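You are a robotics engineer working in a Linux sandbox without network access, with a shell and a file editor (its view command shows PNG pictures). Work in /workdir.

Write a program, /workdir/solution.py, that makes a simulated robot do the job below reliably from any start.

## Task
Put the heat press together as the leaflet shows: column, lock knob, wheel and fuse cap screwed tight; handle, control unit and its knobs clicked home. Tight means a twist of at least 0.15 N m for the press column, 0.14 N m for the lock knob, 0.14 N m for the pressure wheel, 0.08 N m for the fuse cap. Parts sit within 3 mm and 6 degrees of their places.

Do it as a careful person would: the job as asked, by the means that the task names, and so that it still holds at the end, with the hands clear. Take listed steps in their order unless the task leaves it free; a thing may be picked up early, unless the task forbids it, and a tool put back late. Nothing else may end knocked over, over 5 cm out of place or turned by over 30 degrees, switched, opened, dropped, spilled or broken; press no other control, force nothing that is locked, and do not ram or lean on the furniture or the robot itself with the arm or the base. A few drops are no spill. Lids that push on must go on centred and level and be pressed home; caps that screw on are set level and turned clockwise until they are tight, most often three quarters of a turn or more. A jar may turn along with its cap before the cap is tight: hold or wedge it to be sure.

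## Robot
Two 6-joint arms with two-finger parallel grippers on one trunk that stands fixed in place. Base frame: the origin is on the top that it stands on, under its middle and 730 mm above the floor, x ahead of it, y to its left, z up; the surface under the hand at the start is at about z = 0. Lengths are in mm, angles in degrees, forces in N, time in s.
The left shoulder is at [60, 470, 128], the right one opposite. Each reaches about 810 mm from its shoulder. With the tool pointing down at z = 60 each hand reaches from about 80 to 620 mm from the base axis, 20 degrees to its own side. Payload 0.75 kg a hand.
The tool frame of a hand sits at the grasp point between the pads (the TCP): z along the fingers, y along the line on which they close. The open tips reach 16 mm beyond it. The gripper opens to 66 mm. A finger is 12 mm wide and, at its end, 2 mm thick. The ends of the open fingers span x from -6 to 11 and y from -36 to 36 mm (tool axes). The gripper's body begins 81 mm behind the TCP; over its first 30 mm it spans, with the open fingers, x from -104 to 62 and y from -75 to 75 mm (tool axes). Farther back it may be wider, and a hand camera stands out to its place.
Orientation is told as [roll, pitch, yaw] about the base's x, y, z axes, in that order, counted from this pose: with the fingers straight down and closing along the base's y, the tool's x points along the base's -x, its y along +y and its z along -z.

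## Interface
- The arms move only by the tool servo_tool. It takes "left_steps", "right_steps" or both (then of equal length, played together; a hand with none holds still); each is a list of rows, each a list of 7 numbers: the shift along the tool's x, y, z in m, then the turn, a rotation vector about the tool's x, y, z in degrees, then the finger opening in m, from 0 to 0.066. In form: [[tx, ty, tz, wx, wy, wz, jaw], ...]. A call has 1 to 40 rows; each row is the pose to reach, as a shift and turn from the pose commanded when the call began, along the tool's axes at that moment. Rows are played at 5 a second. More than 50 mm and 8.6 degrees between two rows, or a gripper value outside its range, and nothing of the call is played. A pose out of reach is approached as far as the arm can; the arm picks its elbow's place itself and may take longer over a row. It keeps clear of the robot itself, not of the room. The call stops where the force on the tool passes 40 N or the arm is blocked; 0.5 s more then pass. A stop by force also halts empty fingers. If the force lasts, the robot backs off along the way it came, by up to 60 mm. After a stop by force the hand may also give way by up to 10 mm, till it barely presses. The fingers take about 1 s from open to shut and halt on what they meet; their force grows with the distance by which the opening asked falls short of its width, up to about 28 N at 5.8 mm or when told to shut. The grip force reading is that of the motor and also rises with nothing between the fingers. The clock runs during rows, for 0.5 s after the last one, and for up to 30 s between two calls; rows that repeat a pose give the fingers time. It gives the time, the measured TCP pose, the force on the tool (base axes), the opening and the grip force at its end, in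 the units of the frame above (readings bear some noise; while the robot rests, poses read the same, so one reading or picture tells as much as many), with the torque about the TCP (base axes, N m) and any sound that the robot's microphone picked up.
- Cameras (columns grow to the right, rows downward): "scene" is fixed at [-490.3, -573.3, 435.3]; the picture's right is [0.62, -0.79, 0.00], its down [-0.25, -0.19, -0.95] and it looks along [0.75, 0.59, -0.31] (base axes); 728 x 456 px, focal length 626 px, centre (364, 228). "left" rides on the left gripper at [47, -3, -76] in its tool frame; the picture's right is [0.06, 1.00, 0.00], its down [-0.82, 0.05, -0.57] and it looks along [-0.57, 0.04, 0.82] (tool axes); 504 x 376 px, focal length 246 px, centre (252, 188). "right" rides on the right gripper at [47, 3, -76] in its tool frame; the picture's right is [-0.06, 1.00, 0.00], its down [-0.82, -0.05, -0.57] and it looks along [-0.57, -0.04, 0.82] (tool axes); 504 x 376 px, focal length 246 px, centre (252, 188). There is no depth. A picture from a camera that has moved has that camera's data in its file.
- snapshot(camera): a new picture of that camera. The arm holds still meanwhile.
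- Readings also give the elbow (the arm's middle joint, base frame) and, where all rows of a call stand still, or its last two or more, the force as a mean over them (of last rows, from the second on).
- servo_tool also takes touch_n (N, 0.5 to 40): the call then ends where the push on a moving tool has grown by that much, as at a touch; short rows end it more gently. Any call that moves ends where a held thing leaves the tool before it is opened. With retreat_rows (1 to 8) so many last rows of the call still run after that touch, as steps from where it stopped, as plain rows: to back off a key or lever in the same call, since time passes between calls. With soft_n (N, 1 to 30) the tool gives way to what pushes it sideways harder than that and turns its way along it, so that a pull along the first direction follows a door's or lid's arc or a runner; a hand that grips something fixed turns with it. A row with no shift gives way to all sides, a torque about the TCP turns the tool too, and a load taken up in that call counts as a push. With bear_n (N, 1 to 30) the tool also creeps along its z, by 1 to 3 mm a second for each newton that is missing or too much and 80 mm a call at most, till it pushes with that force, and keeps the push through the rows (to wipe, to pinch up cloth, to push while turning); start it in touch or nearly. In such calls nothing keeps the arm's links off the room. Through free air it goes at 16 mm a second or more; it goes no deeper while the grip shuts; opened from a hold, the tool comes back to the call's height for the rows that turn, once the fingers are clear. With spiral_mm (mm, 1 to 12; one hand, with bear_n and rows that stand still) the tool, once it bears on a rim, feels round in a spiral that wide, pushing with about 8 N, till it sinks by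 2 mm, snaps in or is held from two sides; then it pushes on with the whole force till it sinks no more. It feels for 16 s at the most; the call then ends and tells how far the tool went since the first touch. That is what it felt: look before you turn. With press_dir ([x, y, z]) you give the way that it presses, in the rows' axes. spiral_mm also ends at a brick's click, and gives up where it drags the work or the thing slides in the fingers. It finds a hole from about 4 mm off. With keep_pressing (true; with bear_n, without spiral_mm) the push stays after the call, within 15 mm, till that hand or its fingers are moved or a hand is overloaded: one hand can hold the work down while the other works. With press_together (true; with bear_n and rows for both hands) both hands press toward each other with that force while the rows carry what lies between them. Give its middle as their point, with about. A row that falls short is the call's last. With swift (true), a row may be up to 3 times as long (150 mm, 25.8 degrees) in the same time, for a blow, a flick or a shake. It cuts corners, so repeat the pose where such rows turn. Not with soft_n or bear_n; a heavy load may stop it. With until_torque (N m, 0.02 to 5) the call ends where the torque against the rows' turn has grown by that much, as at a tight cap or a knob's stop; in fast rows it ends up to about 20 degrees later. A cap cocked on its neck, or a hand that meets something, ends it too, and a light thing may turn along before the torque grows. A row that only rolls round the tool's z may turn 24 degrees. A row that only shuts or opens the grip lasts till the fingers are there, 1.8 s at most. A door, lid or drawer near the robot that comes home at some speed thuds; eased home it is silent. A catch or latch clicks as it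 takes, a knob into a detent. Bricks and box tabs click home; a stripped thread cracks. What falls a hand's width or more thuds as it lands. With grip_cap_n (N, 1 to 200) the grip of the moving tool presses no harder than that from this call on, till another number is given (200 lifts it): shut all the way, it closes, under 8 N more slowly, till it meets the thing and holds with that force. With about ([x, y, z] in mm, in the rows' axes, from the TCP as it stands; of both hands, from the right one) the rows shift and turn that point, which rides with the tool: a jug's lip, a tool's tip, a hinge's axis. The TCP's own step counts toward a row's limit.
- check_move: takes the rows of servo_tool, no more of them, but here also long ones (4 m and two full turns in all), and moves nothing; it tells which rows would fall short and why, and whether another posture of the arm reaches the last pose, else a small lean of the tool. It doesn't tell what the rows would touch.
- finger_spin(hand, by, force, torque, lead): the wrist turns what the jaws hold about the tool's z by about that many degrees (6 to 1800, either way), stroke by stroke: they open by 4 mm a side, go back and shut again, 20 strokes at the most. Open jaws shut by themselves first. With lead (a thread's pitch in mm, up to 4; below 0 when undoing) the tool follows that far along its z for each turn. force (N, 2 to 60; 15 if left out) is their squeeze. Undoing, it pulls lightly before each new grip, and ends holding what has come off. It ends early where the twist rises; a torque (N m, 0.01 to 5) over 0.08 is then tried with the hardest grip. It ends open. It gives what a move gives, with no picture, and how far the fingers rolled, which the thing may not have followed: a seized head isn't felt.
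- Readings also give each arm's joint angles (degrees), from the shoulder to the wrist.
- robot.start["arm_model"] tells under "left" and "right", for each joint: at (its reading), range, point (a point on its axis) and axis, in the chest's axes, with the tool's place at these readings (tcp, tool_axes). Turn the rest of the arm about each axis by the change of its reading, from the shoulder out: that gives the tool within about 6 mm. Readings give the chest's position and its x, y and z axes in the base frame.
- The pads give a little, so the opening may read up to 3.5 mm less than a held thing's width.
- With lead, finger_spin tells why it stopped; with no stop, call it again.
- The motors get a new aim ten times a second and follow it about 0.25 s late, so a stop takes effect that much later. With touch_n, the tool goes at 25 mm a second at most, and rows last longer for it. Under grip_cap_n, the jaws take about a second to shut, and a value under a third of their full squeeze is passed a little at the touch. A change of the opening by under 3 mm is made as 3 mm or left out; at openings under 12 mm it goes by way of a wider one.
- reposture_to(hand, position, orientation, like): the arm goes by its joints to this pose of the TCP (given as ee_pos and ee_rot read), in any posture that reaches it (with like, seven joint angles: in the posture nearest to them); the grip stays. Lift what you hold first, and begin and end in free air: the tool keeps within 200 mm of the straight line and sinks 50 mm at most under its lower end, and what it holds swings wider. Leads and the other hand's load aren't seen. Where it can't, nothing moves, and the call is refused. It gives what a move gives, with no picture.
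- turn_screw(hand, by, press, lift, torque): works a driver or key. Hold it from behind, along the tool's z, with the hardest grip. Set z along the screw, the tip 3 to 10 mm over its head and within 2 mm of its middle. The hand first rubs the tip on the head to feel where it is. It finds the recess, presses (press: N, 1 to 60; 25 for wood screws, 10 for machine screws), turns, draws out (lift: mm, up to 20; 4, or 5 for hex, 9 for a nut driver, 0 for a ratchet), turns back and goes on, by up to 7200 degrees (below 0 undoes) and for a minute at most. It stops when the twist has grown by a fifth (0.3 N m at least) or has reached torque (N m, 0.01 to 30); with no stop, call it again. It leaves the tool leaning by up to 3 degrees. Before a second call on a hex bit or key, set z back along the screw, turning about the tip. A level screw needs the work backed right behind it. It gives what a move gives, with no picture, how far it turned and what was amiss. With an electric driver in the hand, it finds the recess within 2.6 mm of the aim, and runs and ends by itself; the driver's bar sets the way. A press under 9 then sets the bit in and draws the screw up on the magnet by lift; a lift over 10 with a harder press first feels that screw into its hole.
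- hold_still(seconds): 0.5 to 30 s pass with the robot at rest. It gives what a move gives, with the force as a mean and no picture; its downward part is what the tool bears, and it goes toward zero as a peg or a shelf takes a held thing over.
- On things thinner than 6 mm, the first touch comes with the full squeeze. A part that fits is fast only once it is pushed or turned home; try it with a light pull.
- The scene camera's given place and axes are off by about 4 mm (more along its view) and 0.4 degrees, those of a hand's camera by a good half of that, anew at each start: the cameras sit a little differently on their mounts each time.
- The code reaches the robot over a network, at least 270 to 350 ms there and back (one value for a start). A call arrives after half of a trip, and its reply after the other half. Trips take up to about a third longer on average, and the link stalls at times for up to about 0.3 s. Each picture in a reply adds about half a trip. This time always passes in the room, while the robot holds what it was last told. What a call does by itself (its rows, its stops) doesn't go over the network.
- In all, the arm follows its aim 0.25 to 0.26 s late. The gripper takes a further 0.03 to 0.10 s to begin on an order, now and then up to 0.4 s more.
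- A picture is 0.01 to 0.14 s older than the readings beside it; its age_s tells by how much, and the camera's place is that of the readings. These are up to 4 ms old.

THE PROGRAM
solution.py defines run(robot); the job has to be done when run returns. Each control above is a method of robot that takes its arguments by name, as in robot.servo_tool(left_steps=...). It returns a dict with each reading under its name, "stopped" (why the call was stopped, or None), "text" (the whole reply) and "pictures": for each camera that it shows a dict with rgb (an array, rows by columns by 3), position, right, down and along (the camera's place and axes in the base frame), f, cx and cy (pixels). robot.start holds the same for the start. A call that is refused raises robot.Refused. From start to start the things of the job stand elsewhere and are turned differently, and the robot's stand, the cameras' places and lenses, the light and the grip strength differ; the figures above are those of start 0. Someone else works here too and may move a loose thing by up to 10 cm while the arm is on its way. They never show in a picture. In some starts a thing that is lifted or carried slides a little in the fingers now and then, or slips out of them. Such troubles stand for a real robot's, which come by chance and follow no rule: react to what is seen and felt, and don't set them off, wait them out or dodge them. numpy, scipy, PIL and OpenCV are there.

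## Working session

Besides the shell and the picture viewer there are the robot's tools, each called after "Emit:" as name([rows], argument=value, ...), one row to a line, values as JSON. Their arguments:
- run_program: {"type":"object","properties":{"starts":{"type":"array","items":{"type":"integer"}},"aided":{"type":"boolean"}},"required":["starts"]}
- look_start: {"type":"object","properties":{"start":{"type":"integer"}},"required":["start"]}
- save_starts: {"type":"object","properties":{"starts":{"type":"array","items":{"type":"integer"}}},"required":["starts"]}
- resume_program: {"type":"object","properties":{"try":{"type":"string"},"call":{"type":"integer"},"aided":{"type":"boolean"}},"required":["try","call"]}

Start 0 reads:
time_s: 0.0
left_ee_pos: [279.0, 218.9, 322.8]
left_ee_rot: [0.4, 0.3, 0.0]
left_wrist_force: [-0.1, 0.2, -0.5]
left_torque: [0.0, -0.02, 0.02]
left_width: 66.0
left_grip_force: 0.0
left_joint angles: [48.9, -1.9, 0.0, 73.8, 0.0, 108.6, 48.9]
left_elbow: [93.0, 432.0, 430.1]
right_ee_pos: [348.5, -62.6, 218.9]
right_ee_rot: [-0.6, 0.4, 0.2]
right_wrist_force: [0.5, 0.8, 0.4]
right_torque: [0.0, 0.07, 0.0]
right_width: 66.0
right_grip_force: 0.1
right_joint angles: [54.7, 32.1, 0.0, 44.9, 0.0, 103.9, 54.5]
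right_elbow: [181.0, -299.1, 351.0]
chest position: [-0.0, -0.0, 127.9]
chest axes: [[1.0, 0.0004, 0.0], [-0.0004, 1.0, 0.0], [0.0, 0.0, 1.0]]
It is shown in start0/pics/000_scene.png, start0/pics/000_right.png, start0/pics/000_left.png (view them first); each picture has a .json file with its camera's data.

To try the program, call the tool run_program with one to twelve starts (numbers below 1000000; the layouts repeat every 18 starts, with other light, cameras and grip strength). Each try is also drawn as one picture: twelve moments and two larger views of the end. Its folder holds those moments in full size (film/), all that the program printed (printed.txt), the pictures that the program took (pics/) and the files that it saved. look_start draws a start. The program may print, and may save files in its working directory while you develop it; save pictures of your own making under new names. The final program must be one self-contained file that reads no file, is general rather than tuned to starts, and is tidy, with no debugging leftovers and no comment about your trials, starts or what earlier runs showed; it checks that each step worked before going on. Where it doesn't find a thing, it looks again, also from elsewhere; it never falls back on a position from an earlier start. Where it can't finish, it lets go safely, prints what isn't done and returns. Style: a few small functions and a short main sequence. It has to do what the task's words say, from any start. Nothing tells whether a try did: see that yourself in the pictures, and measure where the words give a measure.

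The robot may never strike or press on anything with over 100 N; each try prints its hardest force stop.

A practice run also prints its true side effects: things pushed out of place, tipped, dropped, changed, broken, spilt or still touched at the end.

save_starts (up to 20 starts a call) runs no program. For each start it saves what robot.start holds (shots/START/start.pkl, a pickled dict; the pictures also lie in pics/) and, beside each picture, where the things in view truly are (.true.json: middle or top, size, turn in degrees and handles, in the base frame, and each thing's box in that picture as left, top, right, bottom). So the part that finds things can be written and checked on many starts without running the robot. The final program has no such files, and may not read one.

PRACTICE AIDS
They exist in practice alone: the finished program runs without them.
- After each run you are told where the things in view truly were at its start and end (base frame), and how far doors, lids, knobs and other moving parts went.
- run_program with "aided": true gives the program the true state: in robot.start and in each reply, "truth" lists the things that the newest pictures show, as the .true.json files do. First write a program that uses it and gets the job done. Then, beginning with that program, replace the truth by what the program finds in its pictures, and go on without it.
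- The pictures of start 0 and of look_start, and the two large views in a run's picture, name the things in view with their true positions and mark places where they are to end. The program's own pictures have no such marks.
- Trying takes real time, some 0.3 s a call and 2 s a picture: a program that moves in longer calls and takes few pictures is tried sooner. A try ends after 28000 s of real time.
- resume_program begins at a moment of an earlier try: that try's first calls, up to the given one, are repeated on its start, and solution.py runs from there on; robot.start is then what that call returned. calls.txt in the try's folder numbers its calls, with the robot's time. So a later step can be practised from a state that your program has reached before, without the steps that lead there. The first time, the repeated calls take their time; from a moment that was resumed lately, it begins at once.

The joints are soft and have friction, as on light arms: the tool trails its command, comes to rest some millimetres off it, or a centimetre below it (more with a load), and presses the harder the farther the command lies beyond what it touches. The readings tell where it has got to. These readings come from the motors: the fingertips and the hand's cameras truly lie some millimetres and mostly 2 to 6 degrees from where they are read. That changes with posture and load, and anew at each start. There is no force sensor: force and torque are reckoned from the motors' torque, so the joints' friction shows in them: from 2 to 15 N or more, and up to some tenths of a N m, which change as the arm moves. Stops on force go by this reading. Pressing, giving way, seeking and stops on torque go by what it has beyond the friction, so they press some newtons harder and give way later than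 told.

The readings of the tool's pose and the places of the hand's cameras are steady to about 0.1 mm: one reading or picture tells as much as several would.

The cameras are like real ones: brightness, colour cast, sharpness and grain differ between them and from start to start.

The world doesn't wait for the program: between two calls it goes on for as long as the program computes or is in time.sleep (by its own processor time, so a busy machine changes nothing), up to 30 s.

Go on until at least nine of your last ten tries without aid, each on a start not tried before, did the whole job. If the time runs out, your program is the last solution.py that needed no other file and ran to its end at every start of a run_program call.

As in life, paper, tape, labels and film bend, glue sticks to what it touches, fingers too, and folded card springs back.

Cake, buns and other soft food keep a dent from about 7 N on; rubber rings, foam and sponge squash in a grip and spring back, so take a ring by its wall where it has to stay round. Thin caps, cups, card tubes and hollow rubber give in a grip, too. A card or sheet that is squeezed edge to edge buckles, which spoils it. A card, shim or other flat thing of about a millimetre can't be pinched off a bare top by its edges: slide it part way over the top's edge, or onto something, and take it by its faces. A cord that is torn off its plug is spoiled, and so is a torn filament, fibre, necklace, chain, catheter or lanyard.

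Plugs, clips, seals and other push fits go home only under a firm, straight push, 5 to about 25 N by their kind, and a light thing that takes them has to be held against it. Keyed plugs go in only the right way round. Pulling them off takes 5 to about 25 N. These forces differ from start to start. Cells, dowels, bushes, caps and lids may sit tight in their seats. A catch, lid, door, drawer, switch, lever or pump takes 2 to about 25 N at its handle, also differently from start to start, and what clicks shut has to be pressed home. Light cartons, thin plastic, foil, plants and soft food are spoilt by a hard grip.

```bash
cd /workdir; ls -laR . | head -50; cat start0/pics/*.json; nproc; free -g; python3 -V
```

```text
.:
total 16
drwxr-xr-x  4 agent agent 4096 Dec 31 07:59 .
drwxr-xr-x 22 root  root  4096 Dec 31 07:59 ..
drwxr-xr-x  2 agent agent 4096 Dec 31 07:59 pics
drwxr-xr-x  3 agent agent 4096 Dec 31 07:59 start0

./pics:
total 8
drwxr-xr-x 2 agent agent 4096 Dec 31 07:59 .
drwxr-xr-x 4 agent agent 4096 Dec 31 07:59 ..

./start0:
total 12
drwxr-xr-x 3 agent agent 4096 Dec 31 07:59 .
drwxr-xr-x 4 agent agent 4096 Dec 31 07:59 ..
drwxr-xr-x 2 agent agent 4096 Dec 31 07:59 pics

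./start0/pics:
total 1032
drwxr-xr-x 2 agent agent   4096 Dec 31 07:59 .
drwxr-xr-x 3 agent agent   4096 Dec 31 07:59 ..
-rw-r--r-- 1 agent agent    193 Jan  1  1970 000_left.json
-rw-r--r-- 1 agent agent 243808 Jan  1  1970 000_left.png
-rw-r--r-- 1 agent agent    197 Jan  1  1970 000_right.json
-rw-r--r-- 1 agent agent 273217 Jan  1  1970 000_right.png
-rw-r--r-- 1 agent agent    197 Jan  1  1970 000_scene.json
-rw-r--r-- 1 agent agent 515994 Jan  1  1970 000_scene.png
{"position": [233.1, 215.1, 399.4], "right": [-0.0591, 0.9982, 0.0056], "down": [0.8198, 0.0453, 0.571], "along": [0.5696, 0.0384, -0.821], "f": 246.4, "cx": 252.0, "cy": 188.0, "age_s": 0.044}{"position": [302.5, -58.4, 295.6], "right": [0.0585, 0.9982, -0.0137], "down": [0.8208, -0.0403, 0.5698], "along": [0.5683, -0.0444, -0.8217], "f": 246.4, "cx": 252.0, "cy": 188.0, "age_s": 0.016}{"position": [-490.3, -573.3, 435.3], "right": [0.6166, -0.7873, 0.0], "down": [-0.2473, -0.1936, -0.9494], "along": [0.7475, 0.5854, -0.3141], "f": 626.4, "cx": 364.0, "cy": 228.0, "age_s": 0.025}2
               total        used        free      shared  buff/cache   available
Mem:               3           0           3           0           0           3
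Swap:              0           0           0
Python 3.13.15
```

View /workdir/start0/pics/000_scene.png

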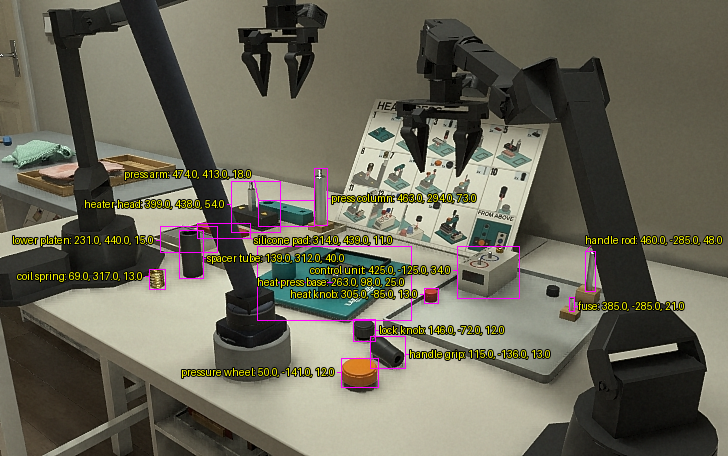

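View /workdir/start0/pics/000_right.png

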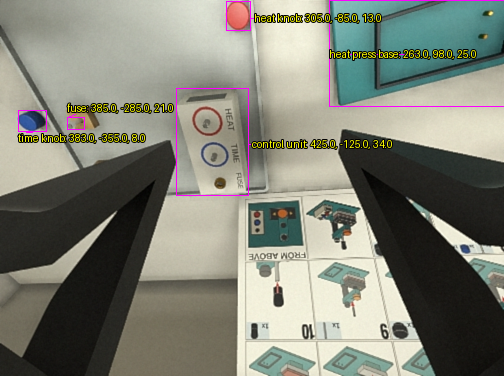

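View /workdir/start0/pics/000_left.png

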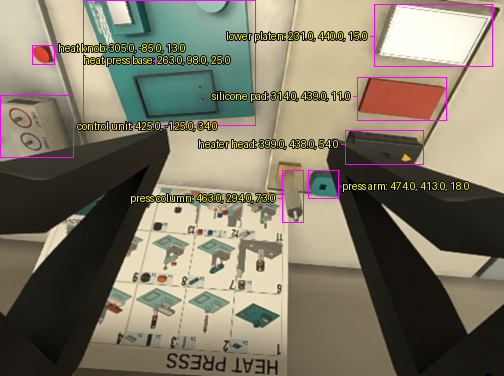

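Emit:
save_starts(starts=[0,1,2,3,4,5,6,7,8,9,10,11,12,13,14,15,16,17])

```text
shots/0: start.pkl, pics/000_scene.true.json, pics/000_right.true.json, pics/000_left.true.json
shots/1: start.pkl, pics/000_scene.true.json, pics/000_right.true.json, pics/000_left.true.json
shots/2: start.pkl, pics/000_scene.true.json, pics/000_right.true.json, pics/000_left.true.json
shots/3: start.pkl, pics/000_scene.true.json, pics/000_right.true.json, pics/000_left.true.json
shots/4: start.pkl, pics/000_scene.true.json, pics/000_right.true.json, pics/000_left.true.json
shots/5: start.pkl, pics/000_scene.true.json, pics/000_right.true.json, pics/000_left.true.json
shots/6: start.pkl, pics/000_scene.true.json, pics/000_right.true.json, pics/000_left.true.json
shots/7: start.pkl, pics/000_scene.true.json, pics/000_right.true.json, pics/000_left.true.json
shots/8: start.pkl, pics/000_scene.true.json, pics/000_right.true.json, pics/000_left.true.json
shots/9: start.pkl, pics/000_scene.true.json, pics/000_right.true.json, pics/000_left.true.json
shots/10: start.pkl, pics/000_scene.true.json, pics/000_right.true.json, pics/000_left.true.json
shots/11: start.pkl, pics/000_scene.true.json, pics/000_right.true.json, pics/000_left.true.json
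shots/12: start.pkl, pics/000_scene.true.json, pics/000_right.true.json, pics/000_left.true.json
shots/13: start.pkl, pics/000_scene.true.json, pics/000_right.true.json, pics/000_left.true.json
shots/14: start.pkl, pics/000_scene.true.json, pics/000_right.true.json, pics/000_left.true.json
shots/15: start.pkl, pics/000_scene.true.json, pics/000_right.true.json, pics/000_left.true.json
shots/16: start.pkl, pics/000_scene.true.json, pics/000_right.true.json, pics/000_left.true.json
shots/17: start.pkl, pics/000_scene.true.json, pics/000_right.true.json, pics/000_left.true.json
```

Emit:
look_start(start=1)

```text
time_s: 0.0
left_ee_pos: [382.6, 413.3, 299.4]
left_ee_rot: [0.2, 0.5, 0.0]
left_wrist_force: [-0.3, 0.1, 0.1]
left_torque: [-0.01, 0.05, -0.03]
left_width: 66.0
left_grip_force: 0.0
left_joint angles: [10.0, -4.2, 0.0, 81.3, -0.1, 103.6, 9.9]
left_elbow: [97.1, 463.8, 432.0]
right_ee_pos: [396.2, -469.7, 205.2]
right_ee_rot: [-0.1, 0.4, 0.0]
right_wrist_force: [0.3, -0.2, -0.8]
right_torque: [-0.01, -0.02, -0.02]
right_width: 66.0
right_grip_force: 0.0
right_joint angles: [0.1, -3.9, 0.0, 99.0, -0.1, 85.4, 0.1]
right_elbow: [98.9, -470.1, 431.0]
chest position: [0.1, -0.0, 128.1]
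chest axes: [[1.0, 0.0, 0.0], [0.0, 1.0, 0.0], [0.0, 0.0, 1.0]]
pictures: runs/002_start1/pics/000_scene.png, runs/002_start1/pics/000_right.png, runs/002_start1/pics/000_left.png
```

```bash
cd /workdir; cat shots/0/pics/000_scene.true.json; echo; cat shots/0/pics/000_right.true.json; echo; python3 -c "
import pickle
d=pickle.load(open('shots/0/start.pkl','rb'))
for k,v in d.items():
    if k!='pictures': print(k,':',v)
print({k:{kk:(vv if kk!='rgb' else vv.shape) for kk,vv in v.items()} for k,v in d['pictures'].items()})
"; ls -R shots/0 runs; pip list 2>/dev/null; which gcc g++ cc clang
```

```text
{"time_s": 0.0, "things": [{"name": "heat press base", "centre": [263.0, 98.0, 25.0], "size": [240.0, 210.0, 49.0], "yaw": 10.0, "tilt": 0, "foot_top_z": [0.0, 49.0], "box": [257, 246, 411, 320]}, {"name": "lower platen", "centre": [231.0, 440.0, 15.0], "size": [120.0, 56.0, 19.0], "yaw": -90.0, "tilt": 0, "foot_top_z": [5.0, 24.0], "box": [160, 226, 217, 252]}, {"name": "silicone pad", "centre": [314.0, 439.0, 11.0], "size": [113.0, 49.0, 12.0], "yaw": -90.0, "tilt": 0, "foot_top_z": [5.0, 17.0], "box": [197, 223, 250, 238]}, {"name": "heater head", "centre": [399.0, 438.0, 54.0], "size": [116.0, 54.0, 97.0], "yaw": -90.0, "tilt": 0, "foot_top_z": [5.0, 102.0], "box": [231, 181, 280, 232]}, {"name": "coil spring", "centre": [69.0, 317.0, 13.0], "size": [24.0, 24.0, 26.0], "yaw": 160.0, "tilt": 0, "foot_top_z": [0.0, 26.0], "box": [149, 269, 165, 289]}, {"name": "spacer tube", "centre": [139.0, 312.0, 40.0], "size": [35.0, 35.0, 79.0], "yaw": -3.0, "tilt": 0, "foot_top_z": [0.0, 79.0], "box": [179, 230, 203, 278]}, {"name": "press arm", "centre": [474.0, 413.0, 18.0], "size": [40.0, 150.0, 26.0], "yaw": 0.0, "tilt": 0, "foot_top_z": [5.0, 31.0], "box": [258, 200, 314, 226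]}, {"name": "fuse", "centre": [385.0, -285.0, 21.0], "size": [6.0, 6.0, 32.0], "yaw": -90.0, "tilt": 0, "foot_top_z": [5.0, 37.0], "box": [569, 297, 574, 311]}, {"name": "press column", "centre": [463.0, 294.0, 73.0], "size": [24.0, 24.0, 132.0], "yaw": -90.0, "tilt": 0, "foot_top_z": [7.0, 139.0], "box": [314, 168, 327, 225]}, {"name": "lock knob", "centre": [146.0, -72.0, 12.0], "size": [32.0, 32.0, 23.0], "yaw": 87.0, "tilt": 0, "foot_top_z": [0.0, 23.0], "box": [353, 319, 375, 341]}, {"name": "pressure wheel", "centre": [50.0, -141.0, 12.0], "size": [46.0, 46.0, 23.0], "yaw": -143.0, "tilt": 0, "foot_top_z": [0.0, 23.0], "box": [341, 358, 378, 387]}, {"name": "handle rod", "centre": [460.0, -285.0, 48.0], "size": [10.0, 10.0, 85.0], "yaw": -90.0, "tilt": 0, "foot_top_z": [5.0, 90.0], "box": [585, 251, 595, 291]}, {"name": "handle grip", "centre": [115.0, -136.0, 13.0], "size": [27.0, 27.0, 46.0], "yaw": 176.0, "tilt": 86, "foot_top_z": [-7.0, 32.0], "box": [370, 336, 405, 368]}, {"name": "control unit", "centre": [425.0, -125.0, 34.0], "size": [56.0, 110.0, 57.0], "yaw": -90.0, "tilt": 0, "foot_top_z": [5.0, 62.0], "box": [457, 246, 519, 298]}, {"name": "heat knob", "centre": [305.0, -85.0, 13.0], "size": [22.0, 22.0, 16.0], "yaw": 140.0, "tilt": 0, "foot_top_z": [5.0, 21.0], "box": [424, 288, 438, 303]}, {"name": "time knob", "centre": [383.0, -355.0, 8.0], "size": [22.0, 22.0, 16.0], "yaw": -79.0, "tilt": 0, "foot_top_z": [0.0, 16.0]}]}
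{"time_s": 0.0, "things": [{"name": "heat press base", "centre": [263.0, 98.0, 25.0], "size": [240.0, 210.0, 49.0], "yaw": 10.0, "tilt": 0, "foot_top_z": [0.0, 49.0], "box": [329, 0, 504, 106]}, {"name": "lower platen", "centre": [231.0, 440.0, 15.0], "size": [120.0, 56.0, 19.0], "yaw": -90.0, "tilt": 0, "foot_top_z": [5.0, 24.0]}, {"name": "silicone pad", "centre": [314.0, 439.0, 11.0], "size": [113.0, 49.0, 12.0], "yaw": -90.0, "tilt": 0, "foot_top_z": [5.0, 17.0]}, {"name": "heater head", "centre": [399.0, 438.0, 54.0], "size": [116.0, 54.0, 97.0], "yaw": -90.0, "tilt": 0, "foot_top_z": [5.0, 102.0]}, {"name": "coil spring", "centre": [69.0, 317.0, 13.0], "size": [24.0, 24.0, 26.0], "yaw": 160.0, "tilt": 0, "foot_top_z": [0.0, 26.0]}, {"name": "spacer tube", "centre": [139.0, 312.0, 40.0], "size": [35.0, 35.0, 79.0], "yaw": -3.0, "tilt": 0, "foot_top_z": [0.0, 79.0]}, {"name": "press arm", "centre": [474.0, 413.0, 18.0], "size": [40.0, 150.0, 26.0], "yaw": 0.0, "tilt": 0, "foot_top_z": [5.0, 31.0]}, {"name": "fuse", "centre": [385.0, -285.0, 21.0], "size": [6.0, 6.0, 32.0], "yaw": -90.0, "tilt": 0, "foot_top_z": [5.0, 37.0], "box": [67, 117, 84, 129]}, {"name": "press column", "centre": [463.0, 294.0, 73.0], "size": [24.0, 24.0, 132.0], "yaw": -90.0, "tilt": 0, "foot_top_z": [7.0, 139.0]}, {"name": "lock knob", "centre": [146.0, -72.0, 12.0], "size": [32.0, 32.0, 23.0], "yaw": 87.0, "tilt": 0, "foot_top_z": [0.0, 23.0]}, {"name": "pressure wheel", "centre": [50.0, -141.0, 12.0], "size": [46.0, 46.0, 23.0], "yaw": -143.0, "tilt": 0, "foot_top_z": [0.0, 23.0]}, {"name": "handle rod", "centre": [460.0, -285.0, 48.0], "size": [10.0, 10.0, 85.0], "yaw": -90.0, "tilt": 0, "foot_top_z": [5.0, 90.0]}, {"name": "handle grip", "centre": [115.0, -136.0, 13.0], "size": [27.0, 27.0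, 46.0], "yaw": 176.0, "tilt": 86, "foot_top_z": [-7.0, 32.0]}, {"name": "control unit", "centre": [425.0, -125.0, 34.0], "size": [56.0, 110.0, 57.0], "yaw": -90.0, "tilt": 0, "foot_top_z": [5.0, 62.0], "box": [176, 88, 248, 195]}, {"name": "heat knob", "centre": [305.0, -85.0, 13.0], "size": [22.0, 22.0, 16.0], "yaw": 140.0, "tilt": 0, "foot_top_z": [5.0, 21.0], "box": [226, 1, 250, 30]}, {"name": "time knob", "centre": [383.0, -355.0, 8.0], "size": [22.0, 22.0, 16.0], "yaw": -79.0, "tilt": 0, "foot_top_z": [0.0, 16.0], "box": [18, 110, 46, 131]}]}
stopped : None
text : time_s: 0.0
left_ee_pos: [279.0, 218.9, 322.8]
left_ee_rot: [0.4, 0.3, 0.0]
left_wrist_force: [-0.1, 0.2, -0.5]
left_torque: [0.0, -0.02, 0.02]
left_width: 66.0
left_grip_force: 0.0
left_joint angles: [48.9, -1.9, 0.0, 73.8, 0.0, 108.6, 48.9]
left_elbow: [93.0, 432.0, 430.1]
right_ee_pos: [348.5, -62.6, 218.9]
right_ee_rot: [-0.6, 0.4, 0.2]
right_wrist_force: [0.5, 0.8, 0.4]
right_torque: [0.0, 0.07, 0.0]
right_width: 66.0
right_grip_force: 0.1
right_joint angles: [54.7, 32.1, 0.0, 44.9, 0.0, 103.9, 54.5]
right_elbow: [181.0, -299.1, 351.0]
chest position: [-0.0, -0.0, 127.9]
chest axes: [[1.0, 0.0004, 0.0], [-0.0004, 1.0, 0.0], [0.0, 0.0, 1.0]]
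time_s : 0.0
left_ee_pos : [279.0, 218.9, 322.8]
left_ee_rot : [0.4, 0.3, 0.0]
left_wrist_force : [-0.1, 0.2, -0.5]
left_torque : [0.0, -0.02, 0.02]
left_width : 66.0
left_grip_force : 0.0
left_joint angles : [48.9, -1.9, 0.0, 73.8, 0.0, 108.6, 48.9]
left_elbow : [93.0, 432.0, 430.1]
right_ee_pos : [348.5, -62.6, 218.9]
right_ee_rot : [-0.6, 0.4, 0.2]
right_wrist_force : [0.5, 0.8, 0.4]
right_torque : [0.0, 0.07, 0.0]
right_width : 66.0
right_grip_force : 0.1
right_joint angles : [54.7, 32.1, 0.0, 44.9, 0.0, 103.9, 54.5]
right_elbow : [181.0, -299.1, 351.0]
chest position : [-0.0, -0.0, 127.9]
chest axes : [[1.0, 0.0004, 0.0], [-0.0004, 1.0, 0.0], [0.0, 0.0, 1.0]]
arm_model : {'left': {'at': [48.92, -1.85, 0.0, 73.84, 0.0, 108.56, 48.9], 'range': [[-175.0, 175.0], [-104.0, 70.0], [0.0, 0.0], [2.0, 178.0], [-175.0, 175.0], [-105.0, 126.0], [-175.0, 175.0]], 'point': [[60.0, 470.0, -48.0], [60.0, 470.0, 0.0], [60.0, 470.0, 0.0], [92.7, 432.4, 301.8], [217.7, 289.1, 363.6], [280.2, 217.4, 394.6], [279.5, 218.1, 289.8]], 'axis': [[0.0, 0.0, -1.0], [0.7538, 0.6571, 0.0], [0.0, 0.0, 0.0], [0.7538, 0.6571, 0.0], [-0.6249, 0.7169, -0.3092], [0.7539, 0.657, -0.0001], [0.0064, -0.0072, 1.0]], 'slides': [False, False, False, False, False, False, False], 'tcp': [279.0, 218.8, 194.8], 'tool_axes': [[-1.0, -0.0004, 0.0056], [-0.0004, 1.0, 0.0073], [-0.0056, 0.0072, -1.0]]}, 'right': {'at': [54.67, 32.05, 0.0, 44.88, 0.02, 103.86, 54.5], 'range': [[-175.0, 175.0], [-104.0, 70.0], [0.0, 0.0], [2.0, 178.0], [-175.0, 175.0], [-105.0, 126.0], [-175.0, 175.0]], 'point': [[60.0, -470.0, -48.0], [60.0, -470.0, 0.0], [60.0, -470.0, 0.0], [181.2, -298.9, 222.7], [293.9, -140.0, 267.9], [350.2, -60.5, 290.5], [349.4, -61.7, 185.8]], 'axis': [[0.0, 0.0, 1.0], [-0.8159, 0.5782, 0.0], [0.0, 0.0, 0.0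], [-0.8159, 0.5782, 0.0], [0.5633, 0.7947, 0.2261], [-0.8159, 0.5782, 0.0003], [-0.0082, -0.011, -0.9999]], 'slides': [False, False, False, False, False, False, False], 'tcp': [348.7, -62.7, 90.8], 'tool_axes': [[-1.0, -0.0024, 0.0074], [-0.0024, 0.9999, -0.011], [-0.0074, -0.011, -0.9999]]}}
{'scene': {'position': array([-490.3, -573.3,  435.3]), 'right': array([ 0.6166, -0.7873,  0.    ]), 'down': array([-0.2473, -0.1936, -0.9494]), 'along': array([ 0.7475,  0.5854, -0.3141]), 'f': 626.4, 'cx': 364.0, 'cy': 228.0, 'age_s': 0.025, 'rgb': (456, 728, 3)}, 'right': {'position': array([302.5, -58.4, 295.6]), 'right': array([ 0.0585,  0.9982, -0.0137]), 'down': array([ 0.8208, -0.0403,  0.5698]), 'along': array([ 0.5683, -0.0444, -0.8217]), 'f': 246.4, 'cx': 252.0, 'cy': 188.0, 'age_s': 0.016, 'rgb': (376, 504, 3)}, 'left': {'position': array([233.1, 215.1, 399.4]), 'right': array([-0.0591,  0.9982,  0.0056]), 'down': array([0.8198, 0.0453, 0.571 ]), 'along': array([ 0.5696,  0.0384, -0.821 ]), 'f': 246.4, 'cx': 252.0, 'cy': 188.0, 'age_s': 0.044, 'rgb': (376, 504, 3)}}
runs:
002_start1

runs/002_start1:
pics

runs/002_start1/pics:
000_left.json
000_left.png
000_right.json
000_right.png
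000_scene.json
000_scene.png

shots/0:
pics
start.pkl

shots/0/pics:
000_left.json
000_left.png
000_left.true.json
000_right.json
000_right.png
000_right.true.json
000_scene.json
000_scene.png
000_scene.true.jsonwhich: no gcc in (/usr/local/sbin:/usr/local/bin:/usr/sbin:/usr/bin:/sbin:/bin)
which: no g++ in (/usr/local/sbin:/usr/local/bin:/usr/sbin:/usr/bin:/sbin:/bin)
which: no cc in (/usr/local/sbin:/usr/local/bin:/usr/sbin:/usr/bin:/sbin:/bin)
which: no clang in (/usr/local/sbin:/usr/local/bin:/usr/sbin:/usr/bin:/sbin:/bin)
```

View /workdir/runs/002_start1/pics/000_scene.png

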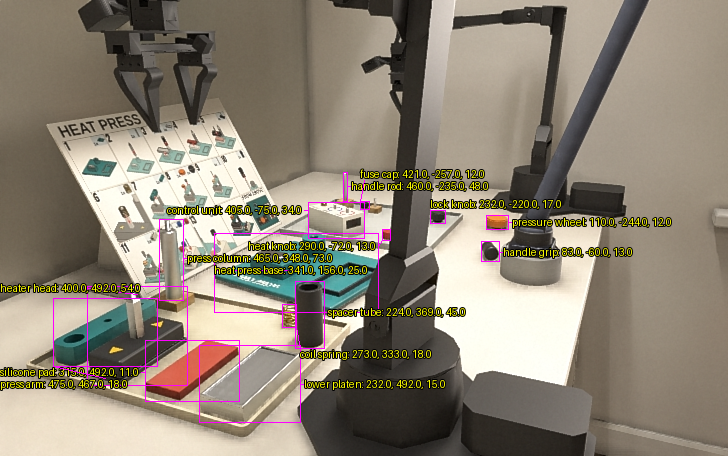

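```bash
cd /workdir; python3 -c "
import json,pickle,collections
T=collections.defaultdict(dict)
for s in range(18):
    for c in ['scene','left','right']:
        for t in json.load(open(f'shots/{s}/pics/000_{c}.true.json'))['things']:
            T[t['name']][s]=t
for n in T:
    print(n, len(T[n]), list(T[n].values())[0]['size'])
    print('   '+' | '.join(f\"{s}:{int(t['centre'][0])},{int(t['centre'][1])},{int(t['centre'][2])} y{int(t['yaw'])} t{t['tilt']}\" for s,t in T[n].items()))
    ks=set()
    for t in T[n].values(): ks|=set(t)
    print('   ',ks-{'name','centre','size','yaw','tilt','foot_top_z','box'}, {tuple(t['size']) for t in T[n].values()})
for s in range(18):
    d=pickle.load(open(f'shots/{s}/start.pkl','rb'))
    p=d['pictures']
    print(s,p['scene']['position'],p['scene']['along'],p['scene']['f'],p['scene']['rgb'].shape,p['left']['f'],p['right']['f'],d['left_ee_pos'],d['right_ee_pos'],d['chest position'],d['arm_model']['left']['point'][0])
"; python3 -c "
import numpy,scipy,cv2,PIL;print(numpy.__version__,scipy.__version__,cv2.__version__,PIL.__version__)
import pkgutil;print([m.name for m in pkgutil.iter_modules() if 'site-packages' in str(getattr(m.module_finder,'path',''))])"
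```

```text
heat press base 18 [240.0, 210.0, 49.0]
   0:263,98,25 y10 t0 | 1:341,156,25 y171 t0 | 2:315,45,25 y18 t0 | 3:333,125,25 y-86 t0 | 4:366,92,25 y-172 t0 | 5:294,35,25 y161 t0 | 6:330,112,25 y-96 t0 | 7:316,32,25 y-166 t0 | 8:348,76,25 y-96 t0 | 9:346,66,25 y-93 t0 | 10:366,57,25 y99 t0 | 11:357,31,25 y6 t0 | 12:299,4,25 y165 t0 | 13:348,66,25 y-8 t0 | 14:327,22,25 y3 t0 | 15:351,-70,25 y-86 t0 | 16:281,-12,25 y-155 t0 | 17:362,66,25 y9 t0
    set() {(240.0, 210.0, 49.0)}
lower platen 18 [120.0, 56.0, 19.0]
   0:231,440,15 y-90 t0 | 1:232,492,15 y-90 t0 | 2:232,392,15 y-90 t0 | 3:161,317,10 y100 t0 | 4:235,441,15 y-90 t0 | 5:232,392,15 y-90 t0 | 6:265,425,15 y15 t0 | 7:232,392,15 y-90 t0 | 8:232,442,15 y-90 t0 | 9:232,392,15 y-90 t0 | 10:232,392,15 y-90 t0 | 11:219,404,15 y-91 t0 | 12:232,342,15 y-90 t0 | 13:227,407,15 y-91 t0 | 14:232,392,15 y-90 t0 | 15:28,206,10 y65 t0 | 16:232,342,15 y-90 t0 | 17:232,392,15 y-90 t0
    set() {(120.0, 56.0, 19.0)}
silicone pad 18 [113.0, 49.0, 12.0]
   0:314,439,11 y-90 t0 | 1:315,492,11 y-90 t0 | 2:315,392,11 y-90 t0 | 3:311,505,11 y-89 t0 | 4:315,341,11 y94 t0 | 5:293,273,11 y12 t0 | 6:320,335,11 y-4 t0 | 7:315,392,11 y-90 t0 | 8:315,442,11 y-90 t0 | 9:315,392,11 y-90 t0 | 10:315,392,11 y-90 t0 | 11:302,403,11 y-91 t0 | 12:315,342,11 y-90 t0 | 13:310,406,11 y-91 t0 | 14:317,381,11 y96 t0 | 15:315,292,11 y-90 t0 | 16:63,246,6 y-137 t0 | 17:315,392,11 y-90 t0
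    set() {(113.0, 49.0, 12.0)}
heater head 18 [116.0, 54.0, 97.0]
   0:399,438,54 y-90 t0 | 1:400,492,54 y-90 t0 | 2:400,392,54 y-90 t0 | 3:396,507,54 y-89 t0 | 4:366,480,54 y3 t0 | 5:400,392,54 y-90 t0 | 6:400,442,54 y-90 t0 | 7:400,392,54 y-90 t0 | 8:400,442,54 y-90 t0 | 9:403,362,54 y-87 t0 | 10:400,392,54 y-90 t0 | 11:373,354,54 y-99 t0 | 12:400,342,54 y-90 t0 | 13:395,404,54 y-91 t0 | 14:400,392,54 y-90 t0 | 15:400,292,54 y-90 t0 | 16:355,319,54 y156 t0 | 17:392,345,54 y-102 t0
    set() {(116.0, 54.0, 97.0)}
coil spring 17 [24.0, 24.0, 26.0]
   0:69,317,13 y160 t0 | 1:273,333,18 y-172 t0 | 2:327,255,18 y46 t0 | 3:230,343,18 y-138 t0 | 4:122,289,13 y-40 t0 | 5:107,220,13 y77 t0 | 6:50,328,13 y47 t0 | 7:309,279,18 y153 t0 | 8:127,290,13 y-40 t0 | 9:245,300,18 y-143 t0 | 10:313,309,18 y6 t0 | 11:230,306,18 y12 t0 | 13:48,232,13 y5 t0 | 14:261,227,18 y-74 t0 | 15:237,319,18 y13 t0 | 16:159,163,13 y-67 t0 | 17:122,227,13 y11 t0
    set() {(24.0, 24.0, 26.0)}
spacer tube 17 [35.0, 35.0, 79.0]
   0:139,312,40 y-3 t0 | 1:224,369,45 y98 t0 | 2:147,320,40 y-4 t0 | 3:290,406,45 y146 t0 | 4:145,310,17 y-118 t90 | 5:144,365,40 y158 t0 | 6:109,264,40 y29 t0 | 7:58,282,40 y2 t0 | 8:239,290,45 y20 t0 | 10:284,248,45 y10 t0 | 11:211,249,45 y-15 t0 | 12:303,214,45 y42 t0 | 13:317,312,45 y-168 t0 | 14:173,203,40 y45 t0 | 15:298,174,45 y-33 t0 | 16:296,227,45 y17 t0 | 17:94,321,40 y-161 t0
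    set() {(35.0, 35.0, 79.0)}
press arm 18 [40.0, 150.0, 26.0]
   0:474,413,18 y0 t0 | 1:475,467,18 y0 t0 | 2:475,367,18 y0 t0 | 3:471,483,18 y1 t0 | 4:478,417,18 y0 t0 | 5:475,367,18 y0 t0 | 6:475,417,18 y0 t0 | 7:475,367,18 y0 t0 | 8:475,417,18 y0 t0 | 9:475,367,18 y0 t0 | 10:475,367,18 y0 t0 | 11:461,375,18 y-1 t0 | 12:475,317,18 y0 t0 | 13:470,377,18 y-1 t0 | 14:475,367,18 y0 t0 | 15:475,267,18 y0 t0 | 16:475,317,18 y0 t0 | 17:475,367,18 y0 t0
    set() {(40.0, 150.0, 26.0)}
fuse 16 [6.0, 6.0, 32.0]
   0:385,-285,21 y-90 t0 | 1:385,-235,21 y-90 t0 | 3:385,-235,21 y-90 t0 | 4:385,-285,21 y-90 t0 | 5:385,-335,21 y-90 t0 | 7:385,-335,21 y-90 t0 | 8:385,-285,21 y-90 t0 | 9:385,-335,21 y-90 t0 | 10:376,-327,21 y-90 t0 | 11:385,-335,21 y-90 t0 | 12:385,-385,21 y-90 t0 | 13:385,-335,21 y-90 t0 | 14:385,-335,21 y-90 t0 | 15:385,-435,21 y-90 t0 | 16:385,-385,21 y-90 t0 | 17:385,-335,21 y-90 t0
    set() {(6.0, 6.0, 32.0)}
press column 18 [24.0, 24.0, 132.0]
   0:463,294,73 y-90 t0 | 1:465,348,73 y-90 t0 | 2:465,248,73 y-90 t0 | 3:464,364,73 y-89 t0 | 4:474,297,73 y-90 t0 | 5:465,248,73 y-90 t0 | 6:465,298,73 y-90 t0 | 7:465,248,73 y-90 t0 | 8:465,298,73 y-90 t0 | 9:465,248,73 y-90 t0 | 10:465,248,73 y-90 t0 | 11:449,256,73 y-91 t0 | 12:465,198,73 y-90 t0 | 13:457,259,73 y-91 t0 | 14:465,248,73 y-90 t0 | 15:465,148,73 y-90 t0 | 16:465,198,73 y-90 t0 | 17:465,248,73 y-90 t0
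    set() {(24.0, 24.0, 132.0)}
lock knob 15 [32.0, 32.0, 23.0]
   0:146,-72,12 y87 t0 | 1:232,-220,17 y75 t0 | 2:212,-136,17 y-63 t3 | 3:70,-248,12 y123 t0 | 4:135,-127,12 y-63 t0 | 5:233,-181,17 y-2 t0 | 6:52,-92,12 y-155 t0 | 7:112,-114,12 y-2 t0 | 8:210,-150,17 y-93 t0 | 10:80,-140,12 y-31 t0 | 11:101,-138,12 y-175 t0 | 12:228,-263,17 y-113 t0 | 15:124,-329,12 y179 t0 | 16:68,-338,12 y76 t0 | 17:176,-169,14 y-152 t16
    set() {(32.0, 32.0, 23.0)}
pressure wheel 18 [46.0, 46.0, 23.0]
   0:50,-141,12 y-143 t0 | 1:110,-244,12 y-7 t0 | 2:129,-199,12 y-149 t0 | 3:264,-217,17 y56 t0 | 4:104,-323,12 y87 t0 | 5:96,-145,12 y168 t0 | 6:264,-93,17 y34 t2 | 7:83,-247,12 y125 t0 | 8:144,-221,12 y151 t0 | 9:121,-140,12 y-79 t0 | 10:235,-129,17 y107 t3 | 11:111,-332,12 y-168 t0 | 12:28,-268,12 y-76 t0 | 13:83,-280,12 y-80 t0 | 14:245,-251,17 y89 t0 | 15:12,-336,12 y101 t0 | 16:268,-414,17 y-57 t3 | 17:162,-293,12 y136 t0
    set() {(46.0, 46.0, 23.0)}
handle rod 17 [10.0, 10.0, 85.0]
   0:460,-285,48 y-90 t0 | 1:460,-235,48 y-90 t0 | 2:460,-335,48 y-90 t0 | 3:460,-235,48 y-90 t0 | 4:460,-285,48 y-90 t0 | 5:460,-335,48 y-90 t0 | 6:460,-285,48 y-90 t0 | 7:460,-335,48 y-90 t0 | 8:460,-285,48 y-90 t0 | 9:460,-335,48 y-90 t0 | 10:451,-327,48 y-90 t0 | 11:460,-335,48 y-90 t0 | 13:460,-335,48 y-90 t0 | 14:460,-335,48 y-90 t0 | 15:460,-435,48 y-90 t0 | 16:460,-385,48 y-90 t0 | 17:460,-335,48 y-90 t0
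    set() {(10.0, 10.0, 85.0)}
handle grip 18 [27.0, 27.0, 46.0]
   0:115,-136,13 y176 t86 | 1:83,-60,13 y-151 t87 | 2:276,-322,18 y-78 t88 | 3:61,-74,13 y-139 t88 | 4:136,-46,13 y-157 t87 | 5:165,-360,13 y40 t88 | 6:124,-290,13 y-98 t88 | 7:231,-272,18 y-41 t88 | 8:216,-100,18 y102 t88 | 9:132,-354,13 y-116 t86 | 10:219,-244,18 y8 t88 | 11:262,-166,18 y-139 t88 | 12:238,-366,18 y132 t88 | 13:255,-177,18 y-145 t88 | 14:47,-214,13 y-14 t88 | 15:69,-225,13 y-168 t86 | 16:59,-258,13 y-137 t87 | 17:245,-299,18 y-11 t88
    set() {(27.0, 27.0, 46.0)}
control unit 18 [56.0, 110.0, 57.0]
   0:425,-125,34 y-90 t0 | 1:405,-75,34 y-114 t0 | 2:425,-175,34 y-90 t0 | 3:425,-75,34 y-90 t0 | 4:425,-125,34 y-90 t0 | 5:425,-175,34 y-90 t0 | 6:425,-125,34 y-90 t0 | 7:425,-175,34 y-90 t0 | 8:425,-125,34 y-90 t0 | 9:425,-175,34 y-90 t0 | 10:415,-167,34 y-90 t0 | 11:425,-175,34 y-90 t0 | 12:425,-225,34 y-90 t0 | 13:425,-175,34 y-90 t0 | 14:425,-175,34 y-90 t0 | 15:425,-275,34 y-90 t0 | 16:425,-225,34 y-90 t0 | 17:425,-175,34 y-90 t0
    set() {(56.0, 110.0, 57.0)}
heat knob 18 [22.0, 22.0, 16.0]
   0:305,-85,13 y140 t0 | 1:290,-72,13 y104 t0 | 2:315,-170,13 y-90 t0 | 3:315,-70,13 y-90 t0 | 4:292,-114,13 y-11 t0 | 5:315,-170,13 y-90 t0 | 6:331,-108,13 y50 t0 | 7:315,-170,13 y-90 t0 | 8:281,-86,13 y-137 t0 | 9:474,-86,8 y-93 t0 | 10:305,-163,13 y-90 t0 | 11:342,-136,13 y152 t0 | 12:315,-220,13 y-90 t0 | 13:322,-150,13 y5 t0 | 14:305,-137,13 y96 t0 | 15:315,-270,13 y-90 t0 | 16:315,-220,13 y-90 t0 | 17:341,-148,13 y99 t0
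    set() {(22.0, 22.0, 16.0)}
time knob 15 [22.0, 22.0, 16.0]
   0:383,-355,8 y-79 t0 | 2:431,-278,13 y-159 t0 | 5:544,-382,8 y-115 t0 | 6:369,-180,13 y-19 t0 | 7:330,-235,13 y-139 t0 | 8:342,-257,13 y121 t0 | 9:318,-281,13 y56 t0 | 10:235,-416,8 y-163 t0 | 11:232,-410,8 y-179 t0 | 12:365,-345,13 y63 t0 | 13:334,-295,13 y119 t0 | 14:458,-419,8 y-126 t0 | 15:270,-513,8 y127 t0 | 16:358,-330,13 y28 t0 | 17:415,-317,13 y58 t0
    set() {(22.0, 22.0, 16.0)}
fuse cap 7 [21.0, 21.0, 14.0]
   1:421,-257,12 y-13 t0 | 3:258,-304,7 y117 t0 | 4:436,-181,12 y-73 t0 | 6:488,-369,7 y-140 t0 | 9:376,-420,7 y-117 t0 | 12:339,-284,12 y1 t0 | 13:313,-415,7 y2 t0
    set() {(21.0, 21.0, 14.0)}
control tray 3 [260.0, 320.0, 25.0]
   2:350,-250,13 y-90 t0 | 9:350,-250,13 y-90 t0 | 14:350,-250,13 y-90 t0
    set() {(260.0, 320.0, 25.0)}
heat press leaflet 1 [420.0, 193.0, 265.0]
   12:615,-5,133 y-90 t0
    set() {(420.0, 193.0, 265.0)}
0 [-490.3 -573.3  435.3] [ 0.7475  0.5854 -0.3141] 626.4 (456, 728, 3) 246.4 246.4 [279.0, 218.9, 322.8] [348.5, -62.6, 218.9] [-0.0, -0.0, 127.9] [60.0, 470.0, -48.0]
1 [-134.7 1015.8  395.8] [ 0.3819 -0.8726 -0.3044] 617.9 (456, 728, 3) 246.4 246.4 [382.6, 413.3, 299.4] [396.2, -469.7, 205.2] [0.1, -0.0, 128.1] [60.0, 470.0, -48.0]
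2 [ -76.1  126.8 1448.1] [ 0.2694 -0.0832 -0.9594] 626.4 (456, 728, 3) 246.4 246.4 [329.8, 129.4, 219.5] [265.8, -116.3, 219.2] [-0.0, -0.2, 128.0] [60.0, 470.0, -48.0]
3 [-481.8 -578.8  527.5] [ 0.7083  0.5734 -0.4117] 626.4 (456, 728, 3) 246.4 246.4 [270.0, 230.2, 329.0] [289.5, -9.0, 216.7] [0.1, 0.2, 128.1] [60.0, 470.0, -48.0]
4 [  -6.4  -17.4 1131. ] [ 0.2047  0.0496 -0.9776] 484.8 (456, 728, 3) 246.4 246.4 [414.9, 282.4, 220.7] [289.1, -21.2, 218.1] [-0.0, 0.1, 127.8] [60.0, 470.0, -48.0]
5 [-149.  -500.   945.4] [ 0.3732  0.3813 -0.8458] 475.2 (456, 728, 3) 246.4 246.4 [320.1, 151.0, 219.8] [395.9, -470.0, 216.6] [-0.1, 0.2, 128.0] [60.0, 470.0, -48.0]
6 [-191.5 -290.9 1479.2] [ 0.2866  0.1921 -0.9386] 582.5 (456, 728, 3) 246.4 246.4 [273.0, 226.7, 319.9] [288.9, -24.9, 244.1] [0.2, -0.1, 128.0] [60.0, 470.0, -48.0]
7 [-277.   826.7  479.4] [ 0.521  -0.7713 -0.3656] 624.8 (456, 728, 3) 246.4 246.4 [374.6, 186.6, 220.3] [325.7, -138.8, 249.4] [-0.0, -0.1, 127.8] [60.0, 470.0, -48.0]
8 [-114.   452.  1357.5] [ 0.2806 -0.2738 -0.9199] 626.4 (456, 728, 3) 246.4 246.4 [354.8, 221.7, 218.6] [347.6, -70.5, 248.8] [-0.0, -0.0, 128.0] [60.0, 470.0, -48.0]
9 [-30.6 929.2 417.7] [ 0.3001 -0.8839 -0.3587] 626.4 (456, 728, 3) 246.4 246.4 [323.4, 145.3, 218.3] [369.3, -196.2, 218.5] [0.2, 0.0, 128.1] [60.0, 470.0, -48.0]
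10 [-207.6 1193.4  682.2] [ 0.3104 -0.8417 -0.4418] 626.4 (456, 728, 3) 246.4 246.4 [334.8, 115.7, 219.3] [334.1, -117.9, 219.3] [-0.2, 0.0, 128.1] [60.0, 470.0, -48.0]
11 [-120.4 1253.1  560.3] [ 0.255  -0.8948 -0.3664] 626.4 (456, 728, 3) 246.4 246.4 [321.2, 149.5, 248.1] [324.7, -140.5, 219.2] [0.1, 0.0, 128.0] [60.0, 470.0, -48.0]
12 [-462.9 1926.7  891.1] [ 0.3386 -0.8731 -0.3509] 626.4 (456, 728, 3) 246.4 246.4 [348.9, 62.6, 217.8] [315.3, -162.1, 282.2] [-0.1, -0.1, 127.9] [60.0, 470.0, -48.0]
13 [-870.5 1244.1  868. ] [ 0.6122 -0.6739 -0.4136] 626.4 (456, 728, 3) 246.4 246.4 [375.1, 272.4, 220.4] [342.4, -90.4, 218.4] [-0.1, -0.0, 128.0] [60.0, 470.0, -48.0]
14 [-12.5 961.9 515.8] [ 0.2152 -0.8706 -0.4425] 626.4 (456, 728, 3) 246.4 246.4 [275.1, 93.4, 280.3] [326.3, -138.1, 258.3] [-0.0, 0.1, 127.8] [60.0, 470.0, -48.0]
15 [-111.9 1195.2  432.8] [ 0.2503 -0.9347 -0.2522] 626.4 (456, 728, 3) 246.4 246.4 [289.4, 16.4, 217.3] [296.0, -296.3, 313.4] [0.1, -0.0, 127.9] [60.0, 470.0, -48.0]
16 [-496.4  645.9  447. ] [ 0.6264 -0.6963 -0.3504] 626.4 (456, 728, 3) 246.4 246.4 [345.2, 80.8, 218.2] [313.2, -166.0, 287.6] [0.3, -0.1, 128.0] [60.0, 470.0, -48.0]
17 [ -65.5   -5.1 1428.1] [ 0.2194  0.0209 -0.9754] 626.4 (456, 728, 3) 246.4 246.4 [326.9, 137.5, 240.2] [339.4, -100.2, 219.2] [0.0, -0.0, 128.2] [60.0, 470.0, -48.0]
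2.3.5 1.16.1 4.12.0 12.3.0
['OpenGL', 'PIL', 'absl', 'etils', 'fsspec', 'glfw', 'importlib_resources', 'mujoco', 'numpy', 'scipy', 'typing_extensions', 'zipp']
```

```bash
cd /workdir; mkdir -p view; python3 -c "
import pickle,numpy as np
from PIL import Image
for k in range(3):
    ims=[pickle.load(open(f'shots/{s}/start.pkl','rb'))['pictures']['scene']['rgb'] for s in range(6*k,6*k+6)]
    Image.fromarray(np.vstack([np.hstack(ims[i:i+2]) for i in (0,2,4)])).save(f'view/sc{k}.png')
"
```

```text
(no output)
```

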